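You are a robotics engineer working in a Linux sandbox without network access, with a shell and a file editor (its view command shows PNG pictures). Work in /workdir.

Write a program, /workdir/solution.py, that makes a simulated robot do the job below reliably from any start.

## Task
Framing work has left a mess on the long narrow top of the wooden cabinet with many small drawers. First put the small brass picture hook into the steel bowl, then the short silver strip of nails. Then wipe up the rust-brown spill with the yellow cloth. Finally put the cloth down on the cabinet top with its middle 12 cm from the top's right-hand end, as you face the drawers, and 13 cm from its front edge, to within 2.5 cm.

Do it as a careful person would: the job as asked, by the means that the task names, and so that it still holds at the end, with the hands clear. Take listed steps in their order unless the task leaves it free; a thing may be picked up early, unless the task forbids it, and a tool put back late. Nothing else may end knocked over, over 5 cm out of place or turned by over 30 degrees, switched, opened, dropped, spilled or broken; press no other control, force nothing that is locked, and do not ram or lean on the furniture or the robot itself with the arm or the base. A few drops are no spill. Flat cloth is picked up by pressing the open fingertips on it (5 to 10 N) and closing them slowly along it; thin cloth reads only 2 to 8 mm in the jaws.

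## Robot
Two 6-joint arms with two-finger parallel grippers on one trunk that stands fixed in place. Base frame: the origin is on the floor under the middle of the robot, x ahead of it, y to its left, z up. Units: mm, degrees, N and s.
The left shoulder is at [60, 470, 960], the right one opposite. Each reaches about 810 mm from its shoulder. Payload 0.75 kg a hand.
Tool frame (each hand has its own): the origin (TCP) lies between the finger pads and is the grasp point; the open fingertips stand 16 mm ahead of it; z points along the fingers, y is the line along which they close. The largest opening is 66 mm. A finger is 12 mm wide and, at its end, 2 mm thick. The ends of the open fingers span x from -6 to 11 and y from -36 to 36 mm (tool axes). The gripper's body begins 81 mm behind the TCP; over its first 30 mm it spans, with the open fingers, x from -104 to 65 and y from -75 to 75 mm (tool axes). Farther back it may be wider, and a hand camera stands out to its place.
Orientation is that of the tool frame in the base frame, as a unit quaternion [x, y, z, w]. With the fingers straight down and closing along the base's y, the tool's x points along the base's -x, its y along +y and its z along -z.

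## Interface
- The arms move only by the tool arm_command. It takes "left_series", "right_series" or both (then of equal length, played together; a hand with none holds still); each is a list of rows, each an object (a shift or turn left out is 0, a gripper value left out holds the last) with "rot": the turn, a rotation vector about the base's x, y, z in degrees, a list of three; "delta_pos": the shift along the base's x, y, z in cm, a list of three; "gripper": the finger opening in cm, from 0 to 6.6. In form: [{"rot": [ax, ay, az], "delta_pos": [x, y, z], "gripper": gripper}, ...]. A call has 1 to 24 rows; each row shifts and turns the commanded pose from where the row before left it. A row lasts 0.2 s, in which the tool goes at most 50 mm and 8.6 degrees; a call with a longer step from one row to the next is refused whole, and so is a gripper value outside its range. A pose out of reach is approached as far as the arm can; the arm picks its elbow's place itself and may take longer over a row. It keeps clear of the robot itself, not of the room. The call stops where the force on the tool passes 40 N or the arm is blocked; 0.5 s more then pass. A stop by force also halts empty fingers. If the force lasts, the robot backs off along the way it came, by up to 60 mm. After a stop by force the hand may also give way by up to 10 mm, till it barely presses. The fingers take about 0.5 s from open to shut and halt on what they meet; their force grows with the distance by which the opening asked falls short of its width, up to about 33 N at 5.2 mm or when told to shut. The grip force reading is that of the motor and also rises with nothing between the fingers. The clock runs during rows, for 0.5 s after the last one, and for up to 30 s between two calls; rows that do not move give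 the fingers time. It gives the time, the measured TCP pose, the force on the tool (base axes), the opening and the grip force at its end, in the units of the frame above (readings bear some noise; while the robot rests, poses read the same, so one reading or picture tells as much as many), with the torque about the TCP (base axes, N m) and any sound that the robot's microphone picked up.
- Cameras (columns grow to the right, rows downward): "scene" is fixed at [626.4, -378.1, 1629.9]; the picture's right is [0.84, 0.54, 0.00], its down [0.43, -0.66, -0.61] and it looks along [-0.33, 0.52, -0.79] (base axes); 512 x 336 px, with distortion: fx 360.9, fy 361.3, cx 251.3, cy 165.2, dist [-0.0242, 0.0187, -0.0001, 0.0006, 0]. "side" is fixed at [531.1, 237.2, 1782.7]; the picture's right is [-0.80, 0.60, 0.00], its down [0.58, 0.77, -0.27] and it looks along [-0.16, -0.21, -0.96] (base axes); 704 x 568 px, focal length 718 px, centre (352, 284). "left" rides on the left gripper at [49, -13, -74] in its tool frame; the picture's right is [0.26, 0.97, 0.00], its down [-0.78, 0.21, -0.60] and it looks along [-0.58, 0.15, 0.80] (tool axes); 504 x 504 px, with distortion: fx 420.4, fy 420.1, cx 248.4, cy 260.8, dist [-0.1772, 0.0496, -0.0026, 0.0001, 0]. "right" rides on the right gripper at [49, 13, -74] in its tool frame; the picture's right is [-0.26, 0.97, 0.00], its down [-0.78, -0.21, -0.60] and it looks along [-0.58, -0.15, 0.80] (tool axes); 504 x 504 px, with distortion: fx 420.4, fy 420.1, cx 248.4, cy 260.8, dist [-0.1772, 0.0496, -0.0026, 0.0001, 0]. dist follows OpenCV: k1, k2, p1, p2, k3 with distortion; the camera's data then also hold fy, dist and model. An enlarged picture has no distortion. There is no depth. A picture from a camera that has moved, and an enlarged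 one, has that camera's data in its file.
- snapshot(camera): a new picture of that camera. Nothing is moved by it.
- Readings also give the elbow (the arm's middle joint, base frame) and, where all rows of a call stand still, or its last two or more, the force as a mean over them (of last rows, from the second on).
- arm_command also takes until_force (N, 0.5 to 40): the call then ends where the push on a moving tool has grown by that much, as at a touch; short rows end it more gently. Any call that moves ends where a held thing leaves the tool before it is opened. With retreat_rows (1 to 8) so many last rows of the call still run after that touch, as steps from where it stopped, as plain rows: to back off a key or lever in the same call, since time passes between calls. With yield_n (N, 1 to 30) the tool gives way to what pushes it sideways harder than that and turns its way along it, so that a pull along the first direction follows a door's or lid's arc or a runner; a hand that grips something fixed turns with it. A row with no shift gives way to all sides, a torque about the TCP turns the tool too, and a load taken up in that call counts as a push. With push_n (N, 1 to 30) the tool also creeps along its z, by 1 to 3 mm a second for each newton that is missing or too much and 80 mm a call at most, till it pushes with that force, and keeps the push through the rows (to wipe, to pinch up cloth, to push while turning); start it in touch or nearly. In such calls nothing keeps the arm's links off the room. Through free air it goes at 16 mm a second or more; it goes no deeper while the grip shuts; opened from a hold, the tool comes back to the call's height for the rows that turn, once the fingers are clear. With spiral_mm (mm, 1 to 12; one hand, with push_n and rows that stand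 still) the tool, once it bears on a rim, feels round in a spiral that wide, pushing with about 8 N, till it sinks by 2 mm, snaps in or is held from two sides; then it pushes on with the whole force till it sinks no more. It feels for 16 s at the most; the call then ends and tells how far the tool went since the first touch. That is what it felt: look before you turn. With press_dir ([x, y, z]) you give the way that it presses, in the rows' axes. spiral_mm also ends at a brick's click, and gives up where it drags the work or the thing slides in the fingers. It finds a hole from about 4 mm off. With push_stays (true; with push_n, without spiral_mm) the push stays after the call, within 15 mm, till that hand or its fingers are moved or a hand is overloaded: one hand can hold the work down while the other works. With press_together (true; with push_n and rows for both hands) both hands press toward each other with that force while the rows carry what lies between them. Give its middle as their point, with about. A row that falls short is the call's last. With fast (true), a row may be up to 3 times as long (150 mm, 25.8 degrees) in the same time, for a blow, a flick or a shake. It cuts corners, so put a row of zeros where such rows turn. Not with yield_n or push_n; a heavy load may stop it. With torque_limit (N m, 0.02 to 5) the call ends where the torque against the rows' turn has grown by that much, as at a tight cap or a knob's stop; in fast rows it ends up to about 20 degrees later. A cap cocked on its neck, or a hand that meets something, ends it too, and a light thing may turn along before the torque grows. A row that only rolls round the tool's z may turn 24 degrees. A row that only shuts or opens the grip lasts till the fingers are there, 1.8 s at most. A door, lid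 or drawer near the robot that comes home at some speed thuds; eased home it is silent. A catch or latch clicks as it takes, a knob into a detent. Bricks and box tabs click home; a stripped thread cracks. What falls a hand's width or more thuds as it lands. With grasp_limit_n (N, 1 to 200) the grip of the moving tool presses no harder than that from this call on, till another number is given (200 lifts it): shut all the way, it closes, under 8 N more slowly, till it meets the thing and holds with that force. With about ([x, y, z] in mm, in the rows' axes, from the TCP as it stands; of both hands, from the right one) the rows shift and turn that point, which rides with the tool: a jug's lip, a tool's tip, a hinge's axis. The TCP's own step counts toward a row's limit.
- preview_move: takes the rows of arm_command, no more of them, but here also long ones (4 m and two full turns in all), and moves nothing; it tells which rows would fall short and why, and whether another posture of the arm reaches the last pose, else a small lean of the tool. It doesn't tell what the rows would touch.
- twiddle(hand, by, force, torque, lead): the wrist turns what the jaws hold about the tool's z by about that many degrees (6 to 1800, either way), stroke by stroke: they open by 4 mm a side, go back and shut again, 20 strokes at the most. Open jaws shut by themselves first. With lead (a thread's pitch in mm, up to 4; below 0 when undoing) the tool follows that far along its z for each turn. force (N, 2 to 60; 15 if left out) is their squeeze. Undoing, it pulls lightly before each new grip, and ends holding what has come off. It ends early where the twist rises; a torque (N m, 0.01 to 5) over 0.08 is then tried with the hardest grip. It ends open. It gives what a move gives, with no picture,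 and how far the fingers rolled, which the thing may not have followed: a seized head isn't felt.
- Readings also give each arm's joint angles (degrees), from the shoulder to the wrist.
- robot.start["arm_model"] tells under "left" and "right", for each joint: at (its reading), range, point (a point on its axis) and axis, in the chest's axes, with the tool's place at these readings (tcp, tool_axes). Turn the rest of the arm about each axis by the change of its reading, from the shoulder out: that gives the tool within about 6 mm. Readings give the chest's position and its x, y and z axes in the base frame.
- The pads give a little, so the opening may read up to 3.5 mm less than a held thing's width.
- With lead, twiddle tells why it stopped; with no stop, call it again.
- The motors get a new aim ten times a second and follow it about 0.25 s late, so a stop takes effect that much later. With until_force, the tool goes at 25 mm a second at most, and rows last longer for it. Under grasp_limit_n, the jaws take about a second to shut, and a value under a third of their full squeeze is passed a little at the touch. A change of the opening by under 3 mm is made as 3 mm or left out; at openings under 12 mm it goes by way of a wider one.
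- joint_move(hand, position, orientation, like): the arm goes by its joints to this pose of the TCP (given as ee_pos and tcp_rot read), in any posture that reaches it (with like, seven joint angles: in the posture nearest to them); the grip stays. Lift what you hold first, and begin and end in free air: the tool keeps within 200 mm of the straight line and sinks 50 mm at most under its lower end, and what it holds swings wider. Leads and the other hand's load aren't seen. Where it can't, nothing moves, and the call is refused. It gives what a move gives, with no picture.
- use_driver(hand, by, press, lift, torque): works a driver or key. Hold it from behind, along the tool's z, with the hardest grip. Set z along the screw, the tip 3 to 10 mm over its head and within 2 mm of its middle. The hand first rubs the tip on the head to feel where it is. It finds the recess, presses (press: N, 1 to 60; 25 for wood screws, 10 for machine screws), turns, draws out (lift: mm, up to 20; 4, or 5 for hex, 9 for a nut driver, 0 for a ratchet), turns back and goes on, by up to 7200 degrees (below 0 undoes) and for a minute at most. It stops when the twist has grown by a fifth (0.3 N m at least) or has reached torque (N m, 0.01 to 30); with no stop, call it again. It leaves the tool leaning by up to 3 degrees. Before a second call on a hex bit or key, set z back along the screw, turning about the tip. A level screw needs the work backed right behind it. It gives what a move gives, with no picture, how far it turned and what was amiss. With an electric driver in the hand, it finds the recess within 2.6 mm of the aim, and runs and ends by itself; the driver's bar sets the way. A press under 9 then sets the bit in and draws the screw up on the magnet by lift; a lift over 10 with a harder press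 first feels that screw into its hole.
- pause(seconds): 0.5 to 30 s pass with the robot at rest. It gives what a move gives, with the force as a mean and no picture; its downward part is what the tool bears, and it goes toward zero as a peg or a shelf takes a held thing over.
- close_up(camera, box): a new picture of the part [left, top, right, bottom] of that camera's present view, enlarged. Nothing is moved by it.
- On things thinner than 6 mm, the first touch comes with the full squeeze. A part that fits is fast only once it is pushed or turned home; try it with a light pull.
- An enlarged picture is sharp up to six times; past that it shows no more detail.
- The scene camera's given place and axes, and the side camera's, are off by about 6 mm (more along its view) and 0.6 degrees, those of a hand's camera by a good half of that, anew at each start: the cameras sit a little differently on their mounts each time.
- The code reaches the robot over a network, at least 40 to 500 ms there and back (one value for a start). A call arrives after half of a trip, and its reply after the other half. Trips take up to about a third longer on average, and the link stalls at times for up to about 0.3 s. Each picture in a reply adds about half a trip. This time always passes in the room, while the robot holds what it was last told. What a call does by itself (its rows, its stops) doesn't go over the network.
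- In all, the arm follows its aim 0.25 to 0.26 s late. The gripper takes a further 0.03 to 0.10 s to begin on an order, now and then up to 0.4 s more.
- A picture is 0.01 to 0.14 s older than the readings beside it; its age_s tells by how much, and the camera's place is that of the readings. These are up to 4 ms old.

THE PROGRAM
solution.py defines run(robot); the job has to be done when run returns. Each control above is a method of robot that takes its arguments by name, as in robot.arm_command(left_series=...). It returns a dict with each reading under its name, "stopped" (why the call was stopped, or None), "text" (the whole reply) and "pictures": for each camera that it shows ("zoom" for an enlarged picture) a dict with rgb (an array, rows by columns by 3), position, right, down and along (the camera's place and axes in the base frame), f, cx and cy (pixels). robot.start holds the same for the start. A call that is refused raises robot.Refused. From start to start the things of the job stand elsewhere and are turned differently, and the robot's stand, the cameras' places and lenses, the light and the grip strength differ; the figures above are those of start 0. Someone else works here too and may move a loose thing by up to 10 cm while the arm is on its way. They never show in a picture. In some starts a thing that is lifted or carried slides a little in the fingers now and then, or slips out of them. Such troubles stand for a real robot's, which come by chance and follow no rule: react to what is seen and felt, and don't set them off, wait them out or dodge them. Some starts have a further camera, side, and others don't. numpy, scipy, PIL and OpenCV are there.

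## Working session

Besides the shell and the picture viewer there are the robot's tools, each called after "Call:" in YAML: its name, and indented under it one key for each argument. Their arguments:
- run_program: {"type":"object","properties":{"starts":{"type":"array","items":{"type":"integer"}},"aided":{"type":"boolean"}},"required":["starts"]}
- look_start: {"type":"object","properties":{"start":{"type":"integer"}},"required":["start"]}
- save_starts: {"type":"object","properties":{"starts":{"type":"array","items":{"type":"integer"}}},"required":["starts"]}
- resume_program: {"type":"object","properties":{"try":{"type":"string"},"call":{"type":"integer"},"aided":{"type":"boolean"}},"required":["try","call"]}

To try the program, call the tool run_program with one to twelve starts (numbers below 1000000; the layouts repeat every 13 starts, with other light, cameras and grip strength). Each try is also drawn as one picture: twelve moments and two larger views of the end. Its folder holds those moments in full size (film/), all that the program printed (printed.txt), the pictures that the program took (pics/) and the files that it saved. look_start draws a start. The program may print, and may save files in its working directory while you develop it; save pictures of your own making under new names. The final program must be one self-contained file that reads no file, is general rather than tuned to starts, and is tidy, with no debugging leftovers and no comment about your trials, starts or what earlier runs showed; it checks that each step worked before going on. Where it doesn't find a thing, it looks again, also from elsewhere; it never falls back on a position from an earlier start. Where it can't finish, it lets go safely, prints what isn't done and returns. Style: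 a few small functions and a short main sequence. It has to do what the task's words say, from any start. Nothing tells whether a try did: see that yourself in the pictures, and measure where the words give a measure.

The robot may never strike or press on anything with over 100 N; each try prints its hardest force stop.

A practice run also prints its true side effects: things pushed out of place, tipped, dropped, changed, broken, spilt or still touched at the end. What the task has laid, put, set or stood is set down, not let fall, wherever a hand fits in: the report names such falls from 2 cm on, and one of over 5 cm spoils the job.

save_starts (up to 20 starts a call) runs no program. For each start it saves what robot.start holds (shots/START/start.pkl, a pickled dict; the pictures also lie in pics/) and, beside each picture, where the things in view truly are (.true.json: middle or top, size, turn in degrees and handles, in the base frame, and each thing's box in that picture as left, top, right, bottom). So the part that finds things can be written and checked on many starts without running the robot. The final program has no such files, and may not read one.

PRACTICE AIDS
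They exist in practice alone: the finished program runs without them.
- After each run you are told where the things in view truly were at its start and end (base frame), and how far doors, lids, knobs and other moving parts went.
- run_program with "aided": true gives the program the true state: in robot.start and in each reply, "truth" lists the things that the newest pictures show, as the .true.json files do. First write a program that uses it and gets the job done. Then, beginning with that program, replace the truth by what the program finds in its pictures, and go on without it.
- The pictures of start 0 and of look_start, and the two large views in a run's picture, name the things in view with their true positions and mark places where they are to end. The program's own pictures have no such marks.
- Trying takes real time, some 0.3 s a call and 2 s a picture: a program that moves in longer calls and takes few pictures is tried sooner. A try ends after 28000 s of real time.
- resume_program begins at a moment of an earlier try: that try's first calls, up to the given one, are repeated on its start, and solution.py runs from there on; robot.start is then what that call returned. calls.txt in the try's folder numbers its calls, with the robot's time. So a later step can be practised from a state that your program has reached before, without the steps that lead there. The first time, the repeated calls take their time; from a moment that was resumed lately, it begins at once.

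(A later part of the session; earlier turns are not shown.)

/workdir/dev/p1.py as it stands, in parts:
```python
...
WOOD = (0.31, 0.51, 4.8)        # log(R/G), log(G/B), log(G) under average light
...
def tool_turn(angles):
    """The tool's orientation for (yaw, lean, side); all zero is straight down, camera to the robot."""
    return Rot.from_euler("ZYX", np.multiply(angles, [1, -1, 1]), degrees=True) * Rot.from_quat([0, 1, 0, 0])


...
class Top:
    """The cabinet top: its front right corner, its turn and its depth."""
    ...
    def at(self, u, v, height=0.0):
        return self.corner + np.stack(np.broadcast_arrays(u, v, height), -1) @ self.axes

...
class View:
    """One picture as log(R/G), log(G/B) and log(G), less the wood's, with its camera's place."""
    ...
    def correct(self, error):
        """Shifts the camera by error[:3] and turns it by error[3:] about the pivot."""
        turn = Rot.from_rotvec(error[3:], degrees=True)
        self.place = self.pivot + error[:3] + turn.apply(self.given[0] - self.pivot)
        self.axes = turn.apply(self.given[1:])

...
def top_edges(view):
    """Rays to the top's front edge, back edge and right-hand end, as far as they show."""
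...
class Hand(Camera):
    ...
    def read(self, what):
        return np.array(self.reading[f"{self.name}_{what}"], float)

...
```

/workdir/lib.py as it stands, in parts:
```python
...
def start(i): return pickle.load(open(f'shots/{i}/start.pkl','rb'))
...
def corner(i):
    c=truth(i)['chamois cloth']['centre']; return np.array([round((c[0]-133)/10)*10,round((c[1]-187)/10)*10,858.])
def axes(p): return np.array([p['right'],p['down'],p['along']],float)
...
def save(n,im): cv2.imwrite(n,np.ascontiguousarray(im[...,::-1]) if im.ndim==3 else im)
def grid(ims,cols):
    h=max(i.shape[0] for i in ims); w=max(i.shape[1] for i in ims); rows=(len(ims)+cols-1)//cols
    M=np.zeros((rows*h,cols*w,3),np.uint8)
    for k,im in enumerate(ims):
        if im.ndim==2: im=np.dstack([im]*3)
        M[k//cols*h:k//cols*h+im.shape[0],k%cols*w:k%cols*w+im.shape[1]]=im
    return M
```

View /workdir/v/a.png

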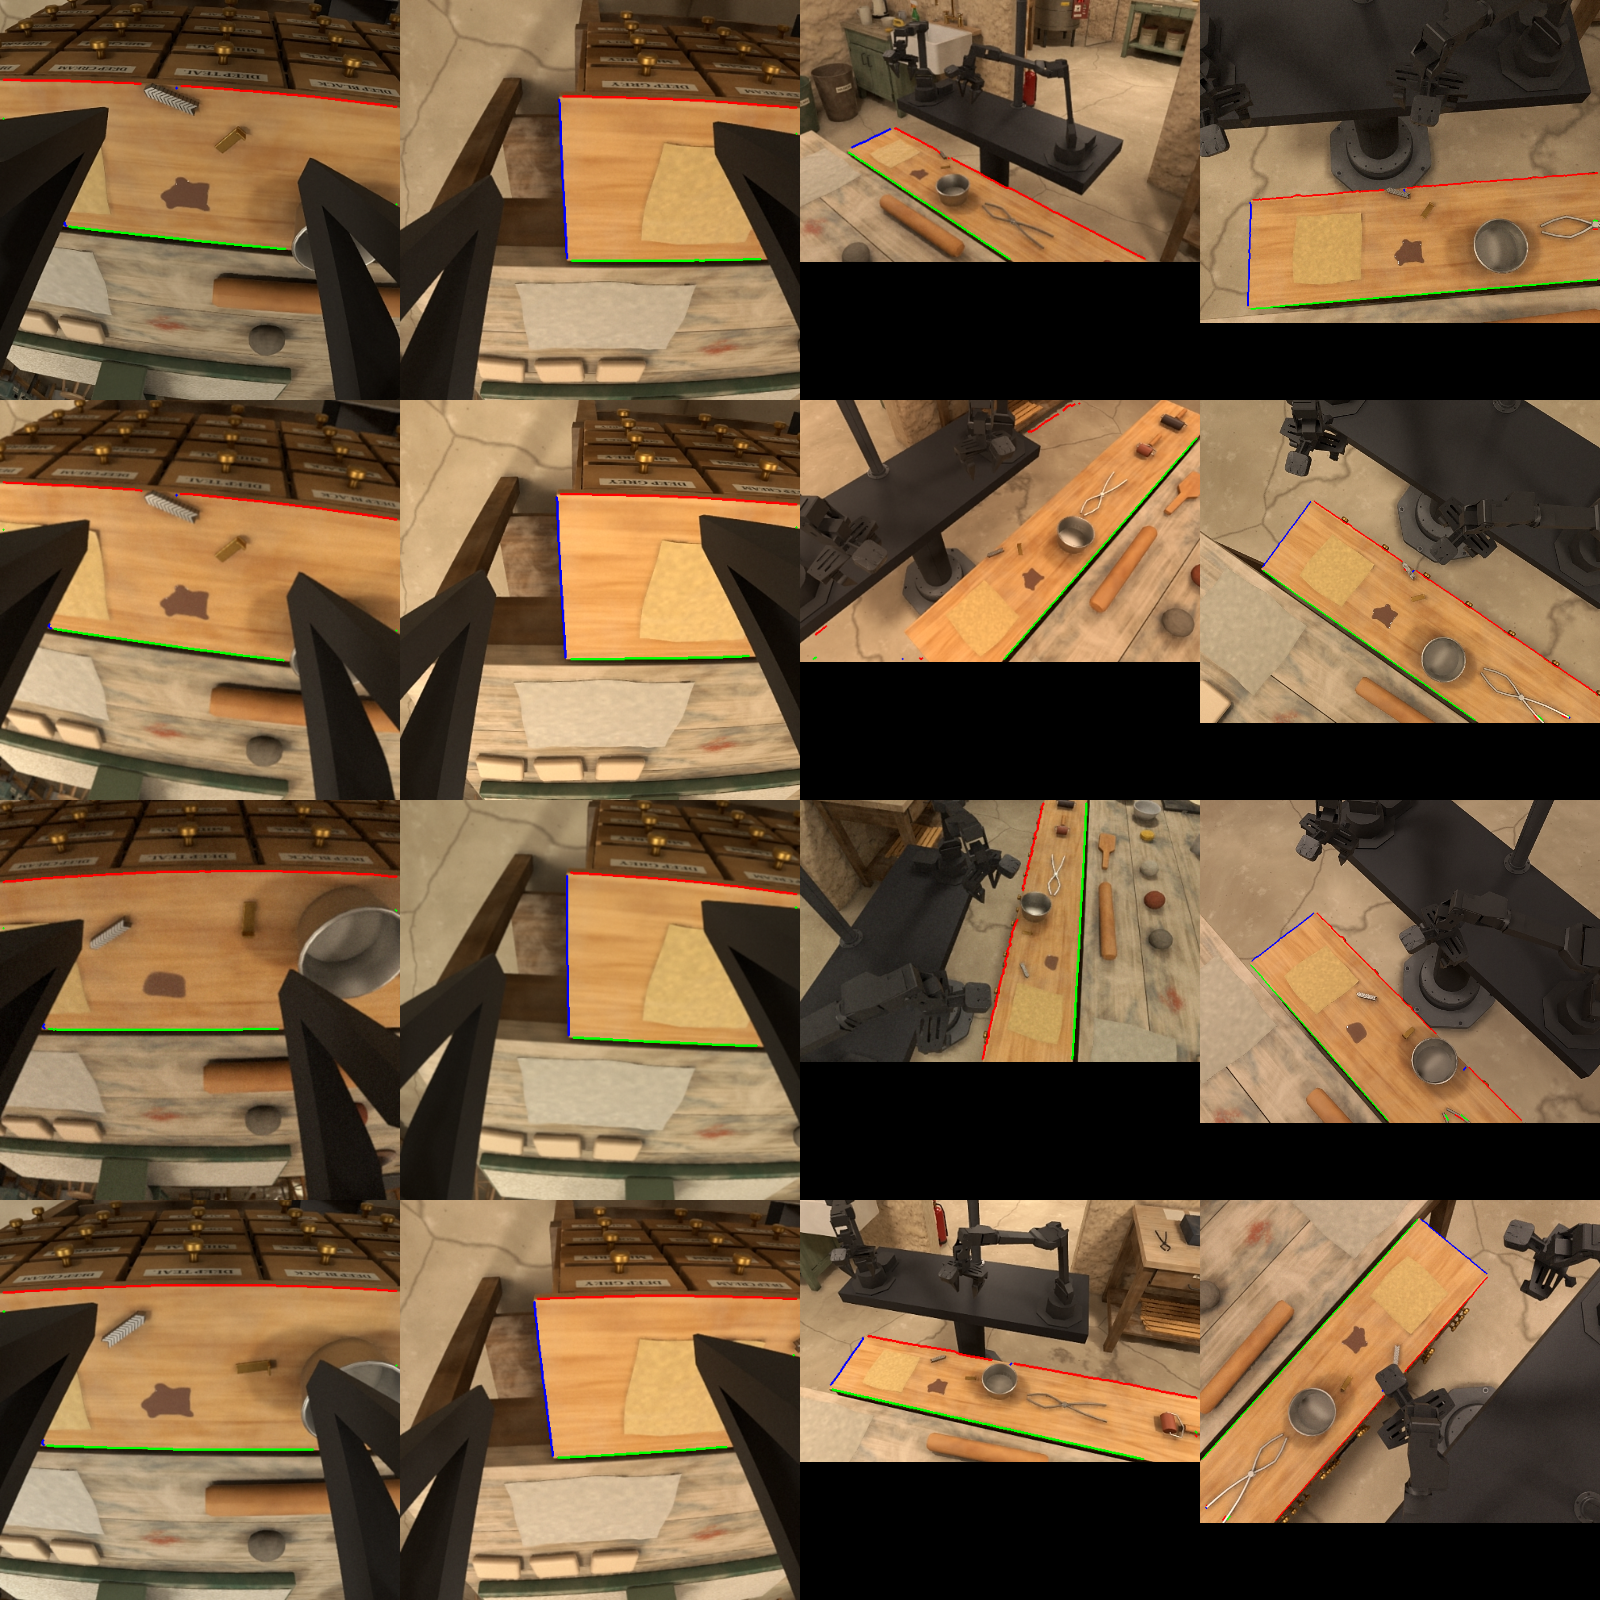

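```bash
cd /workdir && cat > dev/t_survey3.py <<'EOF'
import sys; sys.path.insert(0,'.')
from lib import *
exec(open('dev/p1.py').read())
np.set_printoptions(precision=1,suppress=True,linewidth=220)
def fit(groups,dev):
    views=[(g,v) for g,G in enumerate(groups) for v in G]; edges=[top_edges(v) for g,v in views]
    doubt=np.r_[np.tile([4,4,3,3,3,3],len(groups)),np.tile([.7,.7,.7,dev,dev,dev],len(views))]
    def misses(x,cap):
        top=Top(*x[:5]); E=x[5:].reshape(-1,6)
        lines = [(top.corner, top.axes[1]), (top.at(top.depth, 0), top.axes[1]), (top.corner, top.axes[0])]
        result=[x[5:]/doubt]
        for k,((g,view),seen) in enumerate(zip(views,edges)):
            view.correct(E[g]+E[len(groups)+k])
            for rays,(point,way) in zip(seen,lines):
                normal = view.axes @ np.cross(point - view.place, way)
                miss = view.focal[0] * rays @ normal / np.linalg.norm(normal)
                result.append(0.2 * np.sign(miss) * cap * np.sqrt(np.log1p((miss / cap) ** 2)))
        return np.concatenate(result)
    x=np.r_[400,-300,800,0,300,np.zeros(len(doubt))]
    for cap in (50,10,3,1.5): x=least_squares(misses,x,args=(cap,),x_scale='jac').x
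    return x
for i in (0,3,7,12):
    L=pickle.load(open(f'runs/003_start{i}/log.pkl','rb')); P=[e for e in L if 'pic' in e]
    V={k:View(e['pic'],np.array(e['r'][e['hand']+'_ee_pos']),np.zeros(6),WOOD) for k,e in enumerate(P) if k>2}
    if i==0:
        for k in V: print(k,P[k]['r'][P[k]['hand']+'_ee_pos'],(Rot.from_quat(P[k]['r'][P[k]['hand']+'_tcp_rot'])*tool_turn((0,0,0)).inv()).as_euler('ZYX',degrees=True),[len(e) for e in top_edges(V[k])])
    for gs in ([[3,4],[12,13]],[[3,4,5],[12,13,14]],[[3,4,10,11],[12,13,20]]):
      for dev in (0.01,0.4):
        x=fit([[V[k] for k in G] for G in gs],dev)
        print(i,gs,dev,x[:3]-corner(i),x[3:5],x[5:11],x[11:17])
EOF
python3 dev/t_survey3.py
```

```text
3 [377.6, 203.9, 1080.6] [-0.1 -0.  -0.2] [339, 120, 5]
4 [377.3, 105.0, 999.6] [-44.5   0.8  -0.7] [245, 343, 35]
5 [416.0, 103.5, 950.5] [-45.    0.8  -1. ] [160, 378, 0]
6 [416.9, 102.1, 949.6] [-99.5  -0.1  -1.6] [497, 7, 2]
7 [418.8, 102.1, 943.7] [19.8  0.1  0.7] [155, 228, 6]
8 [446.8, 4.9, 946.5] [-44.4 -24.   -0.7] [0, 293, 9]
9 [447.3, -54.5, 936.1] [-49.7 -33.7  -0.7] [0, 66, 14]
10 [476.7, 217.6, 983.5] [-29.8   2.4  -0.9] [1, 238, 4]
11 [335.6, 298.1, 1098.9] [-59.3   0.5  -1.5] [428, 265, 88]
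12 [378.2, -204.7, 1080.6] [0.  0.1 0.5] [200, 220, 250]
13 [445.1, -202.6, 1001.0] [-0.1  0.5  0.3] [0, 264, 280]
14 [486.2, -155.2, 929.4] [34.6  0.6  0.8] [0, 371, 0]
15 [487.2, -153.7, 914.4] [ 35.  -17.6   1. ] [0, 324, 0]
16 [488.2, -152.7, 915.4] [ 34.8 -37.7   0.8] [0, 295, 0]
17 [496.9, 22.9, 935.1] [ 49.8 -44.2   0.9] [36, 355, 0]
18 [398.8, -54.6, 949.9] [45.3  0.1  0.7] [189, 317, 0]
19 [398.0, -52.8, 948.9] [99.5 -0.1  1.7] [303, 7, 0]
20 [399.7, -52.5, 1035.5] [52.   0.3  1. ] [161, 268, 0]
0 [[3, 4], [12, 13]] 0.01 [ 3.8  3.  -1. ] [ -0.1 256.3] [-1.3  0.4 -0.5 -0.5 -0.9  1.4] [ 1.3 -0.4  0.5 -0.7 -1.6  0.8]
0 [[3, 4], [12, 13]] 0.4 [ 3.6  3.2 -0.9] [ -0.2 256.7] [-0.9  0.6 -0.4 -0.5 -1.   1.3] [ 0.9 -0.6  0.4 -0.6 -1.7  0.7]
0 [[3, 4, 5], [12, 13, 14]] 0.01 [ 3.7  2.1 -2.1] [  0.  256.5] [-1.7  0.3 -0.5 -0.5 -0.7  1.4] [ 1.7 -0.3  0.5 -0.8 -1.4  0.8]
0 [[3, 4, 5], [12, 13, 14]] 0.4 [ 3.2  2.1 -1.9] [ -0.1 256.6] [-1.3  0.6 -0.5 -0.5 -0.8  1.3] [ 1.3 -0.6  0.5 -0.8 -1.5  0.7]
0 [[3, 4, 10, 11], [12, 13, 20]] 0.01 [ 4.2  3.3 -1.5] [  0.2 255.5] [-2.3  0.9 -0.  -0.3 -0.6  1.6] [ 2.3 -0.9  0.  -0.4 -1.3  0.9]
0 [[3, 4, 10, 11], [12, 13, 20]] 0.4 [ 4.5  3.7 -0.2] [  0.2 254.9] [-1.9  0.4  0.2 -0.4 -0.7  1.6] [ 1.9 -0.4 -0.2 -0.5 -1.5  0.9]
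3 [[3, 4], [12, 13]] 0.01 [-8.5  2.  -6.6] [ -1.1 256.9] [ 0.5  1.8  1.3  2.  -2.7 -3. ] [-0.5 -1.8 -1.3 -3.4 -1.3  1.7]
3 [[3, 4], [12, 13]] 0.4 [-8.2  2.1 -5.5] [ -1.  255.6] [ 0.   0.8  0.5  2.1 -2.8 -2.9] [-0.  -0.8 -0.5 -3.6 -1.1  1.7]
3 [[3, 4, 5], [12, 13, 14]] 0.01 [-9.1  3.1 -3.4] [ -1.2 255.2] [ 1.   0.2  0.8  1.9 -2.9 -3.3] [-1.  -0.2 -0.8 -3.8 -1.4  1.5]
3 [[3, 4, 5], [12, 13, 14]] 0.4 [-8.5  2.2 -4.7] [ -1.  255.2] [ 0.3  0.8  0.5  2.  -2.8 -3.2] [-0.3 -0.8 -0.5 -3.7 -1.1  1.7]
3 [[3, 4, 10, 11], [12, 13, 20]] 0.01 [-3.8  8.1 -5.4] [ -0.9 262.9] [-0.4  0.9 -1.4  3.  -4.4 -2.4] [ 0.4 -0.9  1.4 -1.9 -2.1  2. ]
3 [[3, 4, 10, 11], [12, 13, 20]] 0.4 [-4.8  3.7 -5.2] [ -0.6 258.4] [-0.4  0.3 -0.2  2.8 -3.4 -2.4] [ 0.4 -0.3  0.2 -2.9 -1.5  1.8]
7 [[3, 4], [12, 13]] 0.01 [-1.6 -9.2 -9.2] [ -0.4 264.6] [ 0.2  1.   1.4  3.2 -0.5 -3. ] [-0.2 -1.  -1.4  0.5 -2.5 -1.9]
7 [[3, 4], [12, 13]] 0.4 [-1.1 -3.8 -2.9] [ -0.4 260.1] [-0.2  0.4  1.2  3.1 -0.9 -3. ] [ 0.2 -0.4 -1.2  0.6 -2.7 -1.8]
7 [[3, 4, 5], [12, 13, 14]] 0.01 [-2.3 -5.1 -4.4] [ -0.6 261.5] [ 0.3  0.4  0.4  3.1 -1.  -3.2] [-0.3 -0.4 -0.4  0.6 -2.6 -2. ]
7 [[3, 4, 5], [12, 13, 14]] 0.4 [-1.2 -3.6 -2.4] [ -0.3 259.3] [-0.4  0.4  1.   3.  -0.9 -3.1] [ 0.4 -0.4 -1.   0.6 -2.6 -1.8]
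7 [[3, 4, 10, 11], [12, 13, 20]] 0.01 [-4.  -5.9 -6.5] [ -0.8 262.5] [ 0.1  2.1  0.4  3.2 -0.9 -3.5] [-0.1 -2.1 -0.4  1.  -2.3 -2.5]
7 [[3, 4, 10, 11], [12, 13, 20]] 0.4 [-2.6 -3.1 -1.5] [ -0.6 259.1] [ 0.4  0.9  0.7  3.1 -1.  -3.4] [-0.4 -0.9 -0.7  0.7 -2.7 -2.3]
12 [[3, 4], [12, 13]] 0.01 [-7.2 12.3 -4.3] [ -1.2 255.9] [ 6.1  0.4  0.7  1.6  0.3 -1.6] [-6.1 -0.4 -0.7  1.4  3.   1.5]
12 [[3, 4], [12, 13]] 0.4 [-2.4 15.6  3.9] [ -0.3 249.4] [ 3.4  0.4  0.9  1.7 -0.  -0.6] [-3.4 -0.4 -0.9  1.2  2.7  2.2]
12 [[3, 4, 5], [12, 13, 14]] 0.01 [-7.6 12.  -3. ] [ -1.1 254. ] [ 4.9  0.6 -0.6  1.7  0.2 -1.4] [-4.9 -0.6  0.6  1.3  3.5  1.6]
12 [[3, 4, 5], [12, 13, 14]] 0.4 [-2.8 12.8 -0. ] [ -0.2 251. ] [ 2.9  0.6  0.7  1.7  0.4 -0.6] [-2.9 -0.6 -0.7  1.1  3.1  2.3]
12 [[3, 4, 10, 11], [12, 13, 20]] 0.01 [ 0.5  1.8 -2.7] [  0.  256.9] [ 1.5  2.5 -0.4  1.8 -0.4 -0.3] [-1.5 -2.5  0.4 -0.2  2.8  2.6]
12 [[3, 4, 10, 11], [12, 13, 20]] 0.4 [ 1.2 11.7  2.3] [  0.2 252.1] [ 2.   1.1  0.2  1.9 -0.2 -0.1] [-2.  -1.1 -0.2  0.6  2.4  2.9]
```

```bash
cd /workdir && cat > dev/t_col.py <<'EOF'
import sys; sys.path.insert(0,'.')
from lib import *
exec(open('dev/p1.py').read())
np.set_printoptions(precision=2,suppress=True,linewidth=220)
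ims=[]
for i in range(20):
    s=start(i); c=corner(i); o=f'{i:2d}'
    for cam in ('right','scene'):
        v=View(s['pictures'][cam],None,np.zeros(6),WOOD); a,b,l=np.moveaxis(v.colour,-1,0)
        m=(a>-0.1)&(b>-0.17)&(b<0.3)&(l>-0.45)
        s_=(a+b)
        im=np.zeros(a.shape+(3,),np.uint8); im[l>-0.45]=(40,40,40)
        for th,col in ((-0.35,(0,0,200)),(-0.27,(0,200,200)),(-0.2,(0,200,0)),(-0.14,(220,220,0)),(-0.08,(255,255,255))): im[(s_>th)&(l>-0.45)]=col
        o+=f' {cam} {v.wood}'
        ims.append(cv2.resize(im,None,fx=225/im.shape[1],fy=225/im.shape[1],interpolation=cv2.INTER_AREA))
    print(o)
save('v/a.png',grid(ims,8))
EOF
python3 dev/t_col.py
```

```text
 0 right [0.35 0.55 4.91] scene [0.34 0.54 4.93]
 1 right [0.35 0.55 4.87] scene [0.36 0.54 4.89]
 2 right [0.34 0.5  4.96] scene [0.32 0.5  4.97]
 3 right [0.3  0.53 5.04] scene [0.3  0.53 4.94]
 4 right [0.31 0.51 5.  ] scene [0.28 0.49 4.85]
 5 right [0.33 0.54 4.77] scene [0.32 0.54 4.83]
 6 right [0.3  0.46 5.17] scene [0.24 0.42 5.02]
 7 right [0.31 0.5  4.92] scene [0.31 0.5  4.74]
 8 right [0.34 0.54 5.04] scene [0.35 0.54 5.08]
 9 right [0.31 0.48 4.97] scene [0.28 0.48 4.83]
10 right [0.29 0.48 5.05] scene [0.32 0.5  4.89]
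11 right [0.3  0.45 4.86] scene [0.29 0.49 4.86]
12 right [0.35 0.54 4.83] scene [0.35 0.55 4.9 ]
13 right [0.36 0.5  4.99] scene [0.29 0.44 4.96]
14 right [0.35 0.56 5.01] scene [0.28 0.36 4.81]
15 right [0.35 0.56 4.98] scene [0.33 0.53 4.95]
16 right [0.32 0.56 4.93] scene [0.33 0.58 4.96]
17 right [0.26 0.45 5.09] scene [0.24 0.45 5.05]
18 right [0.3  0.51 5.04] scene [0.31 0.5  4.93]
19 right [0.28 0.5  5.01] scene [0.23 0.46 5.06]
```

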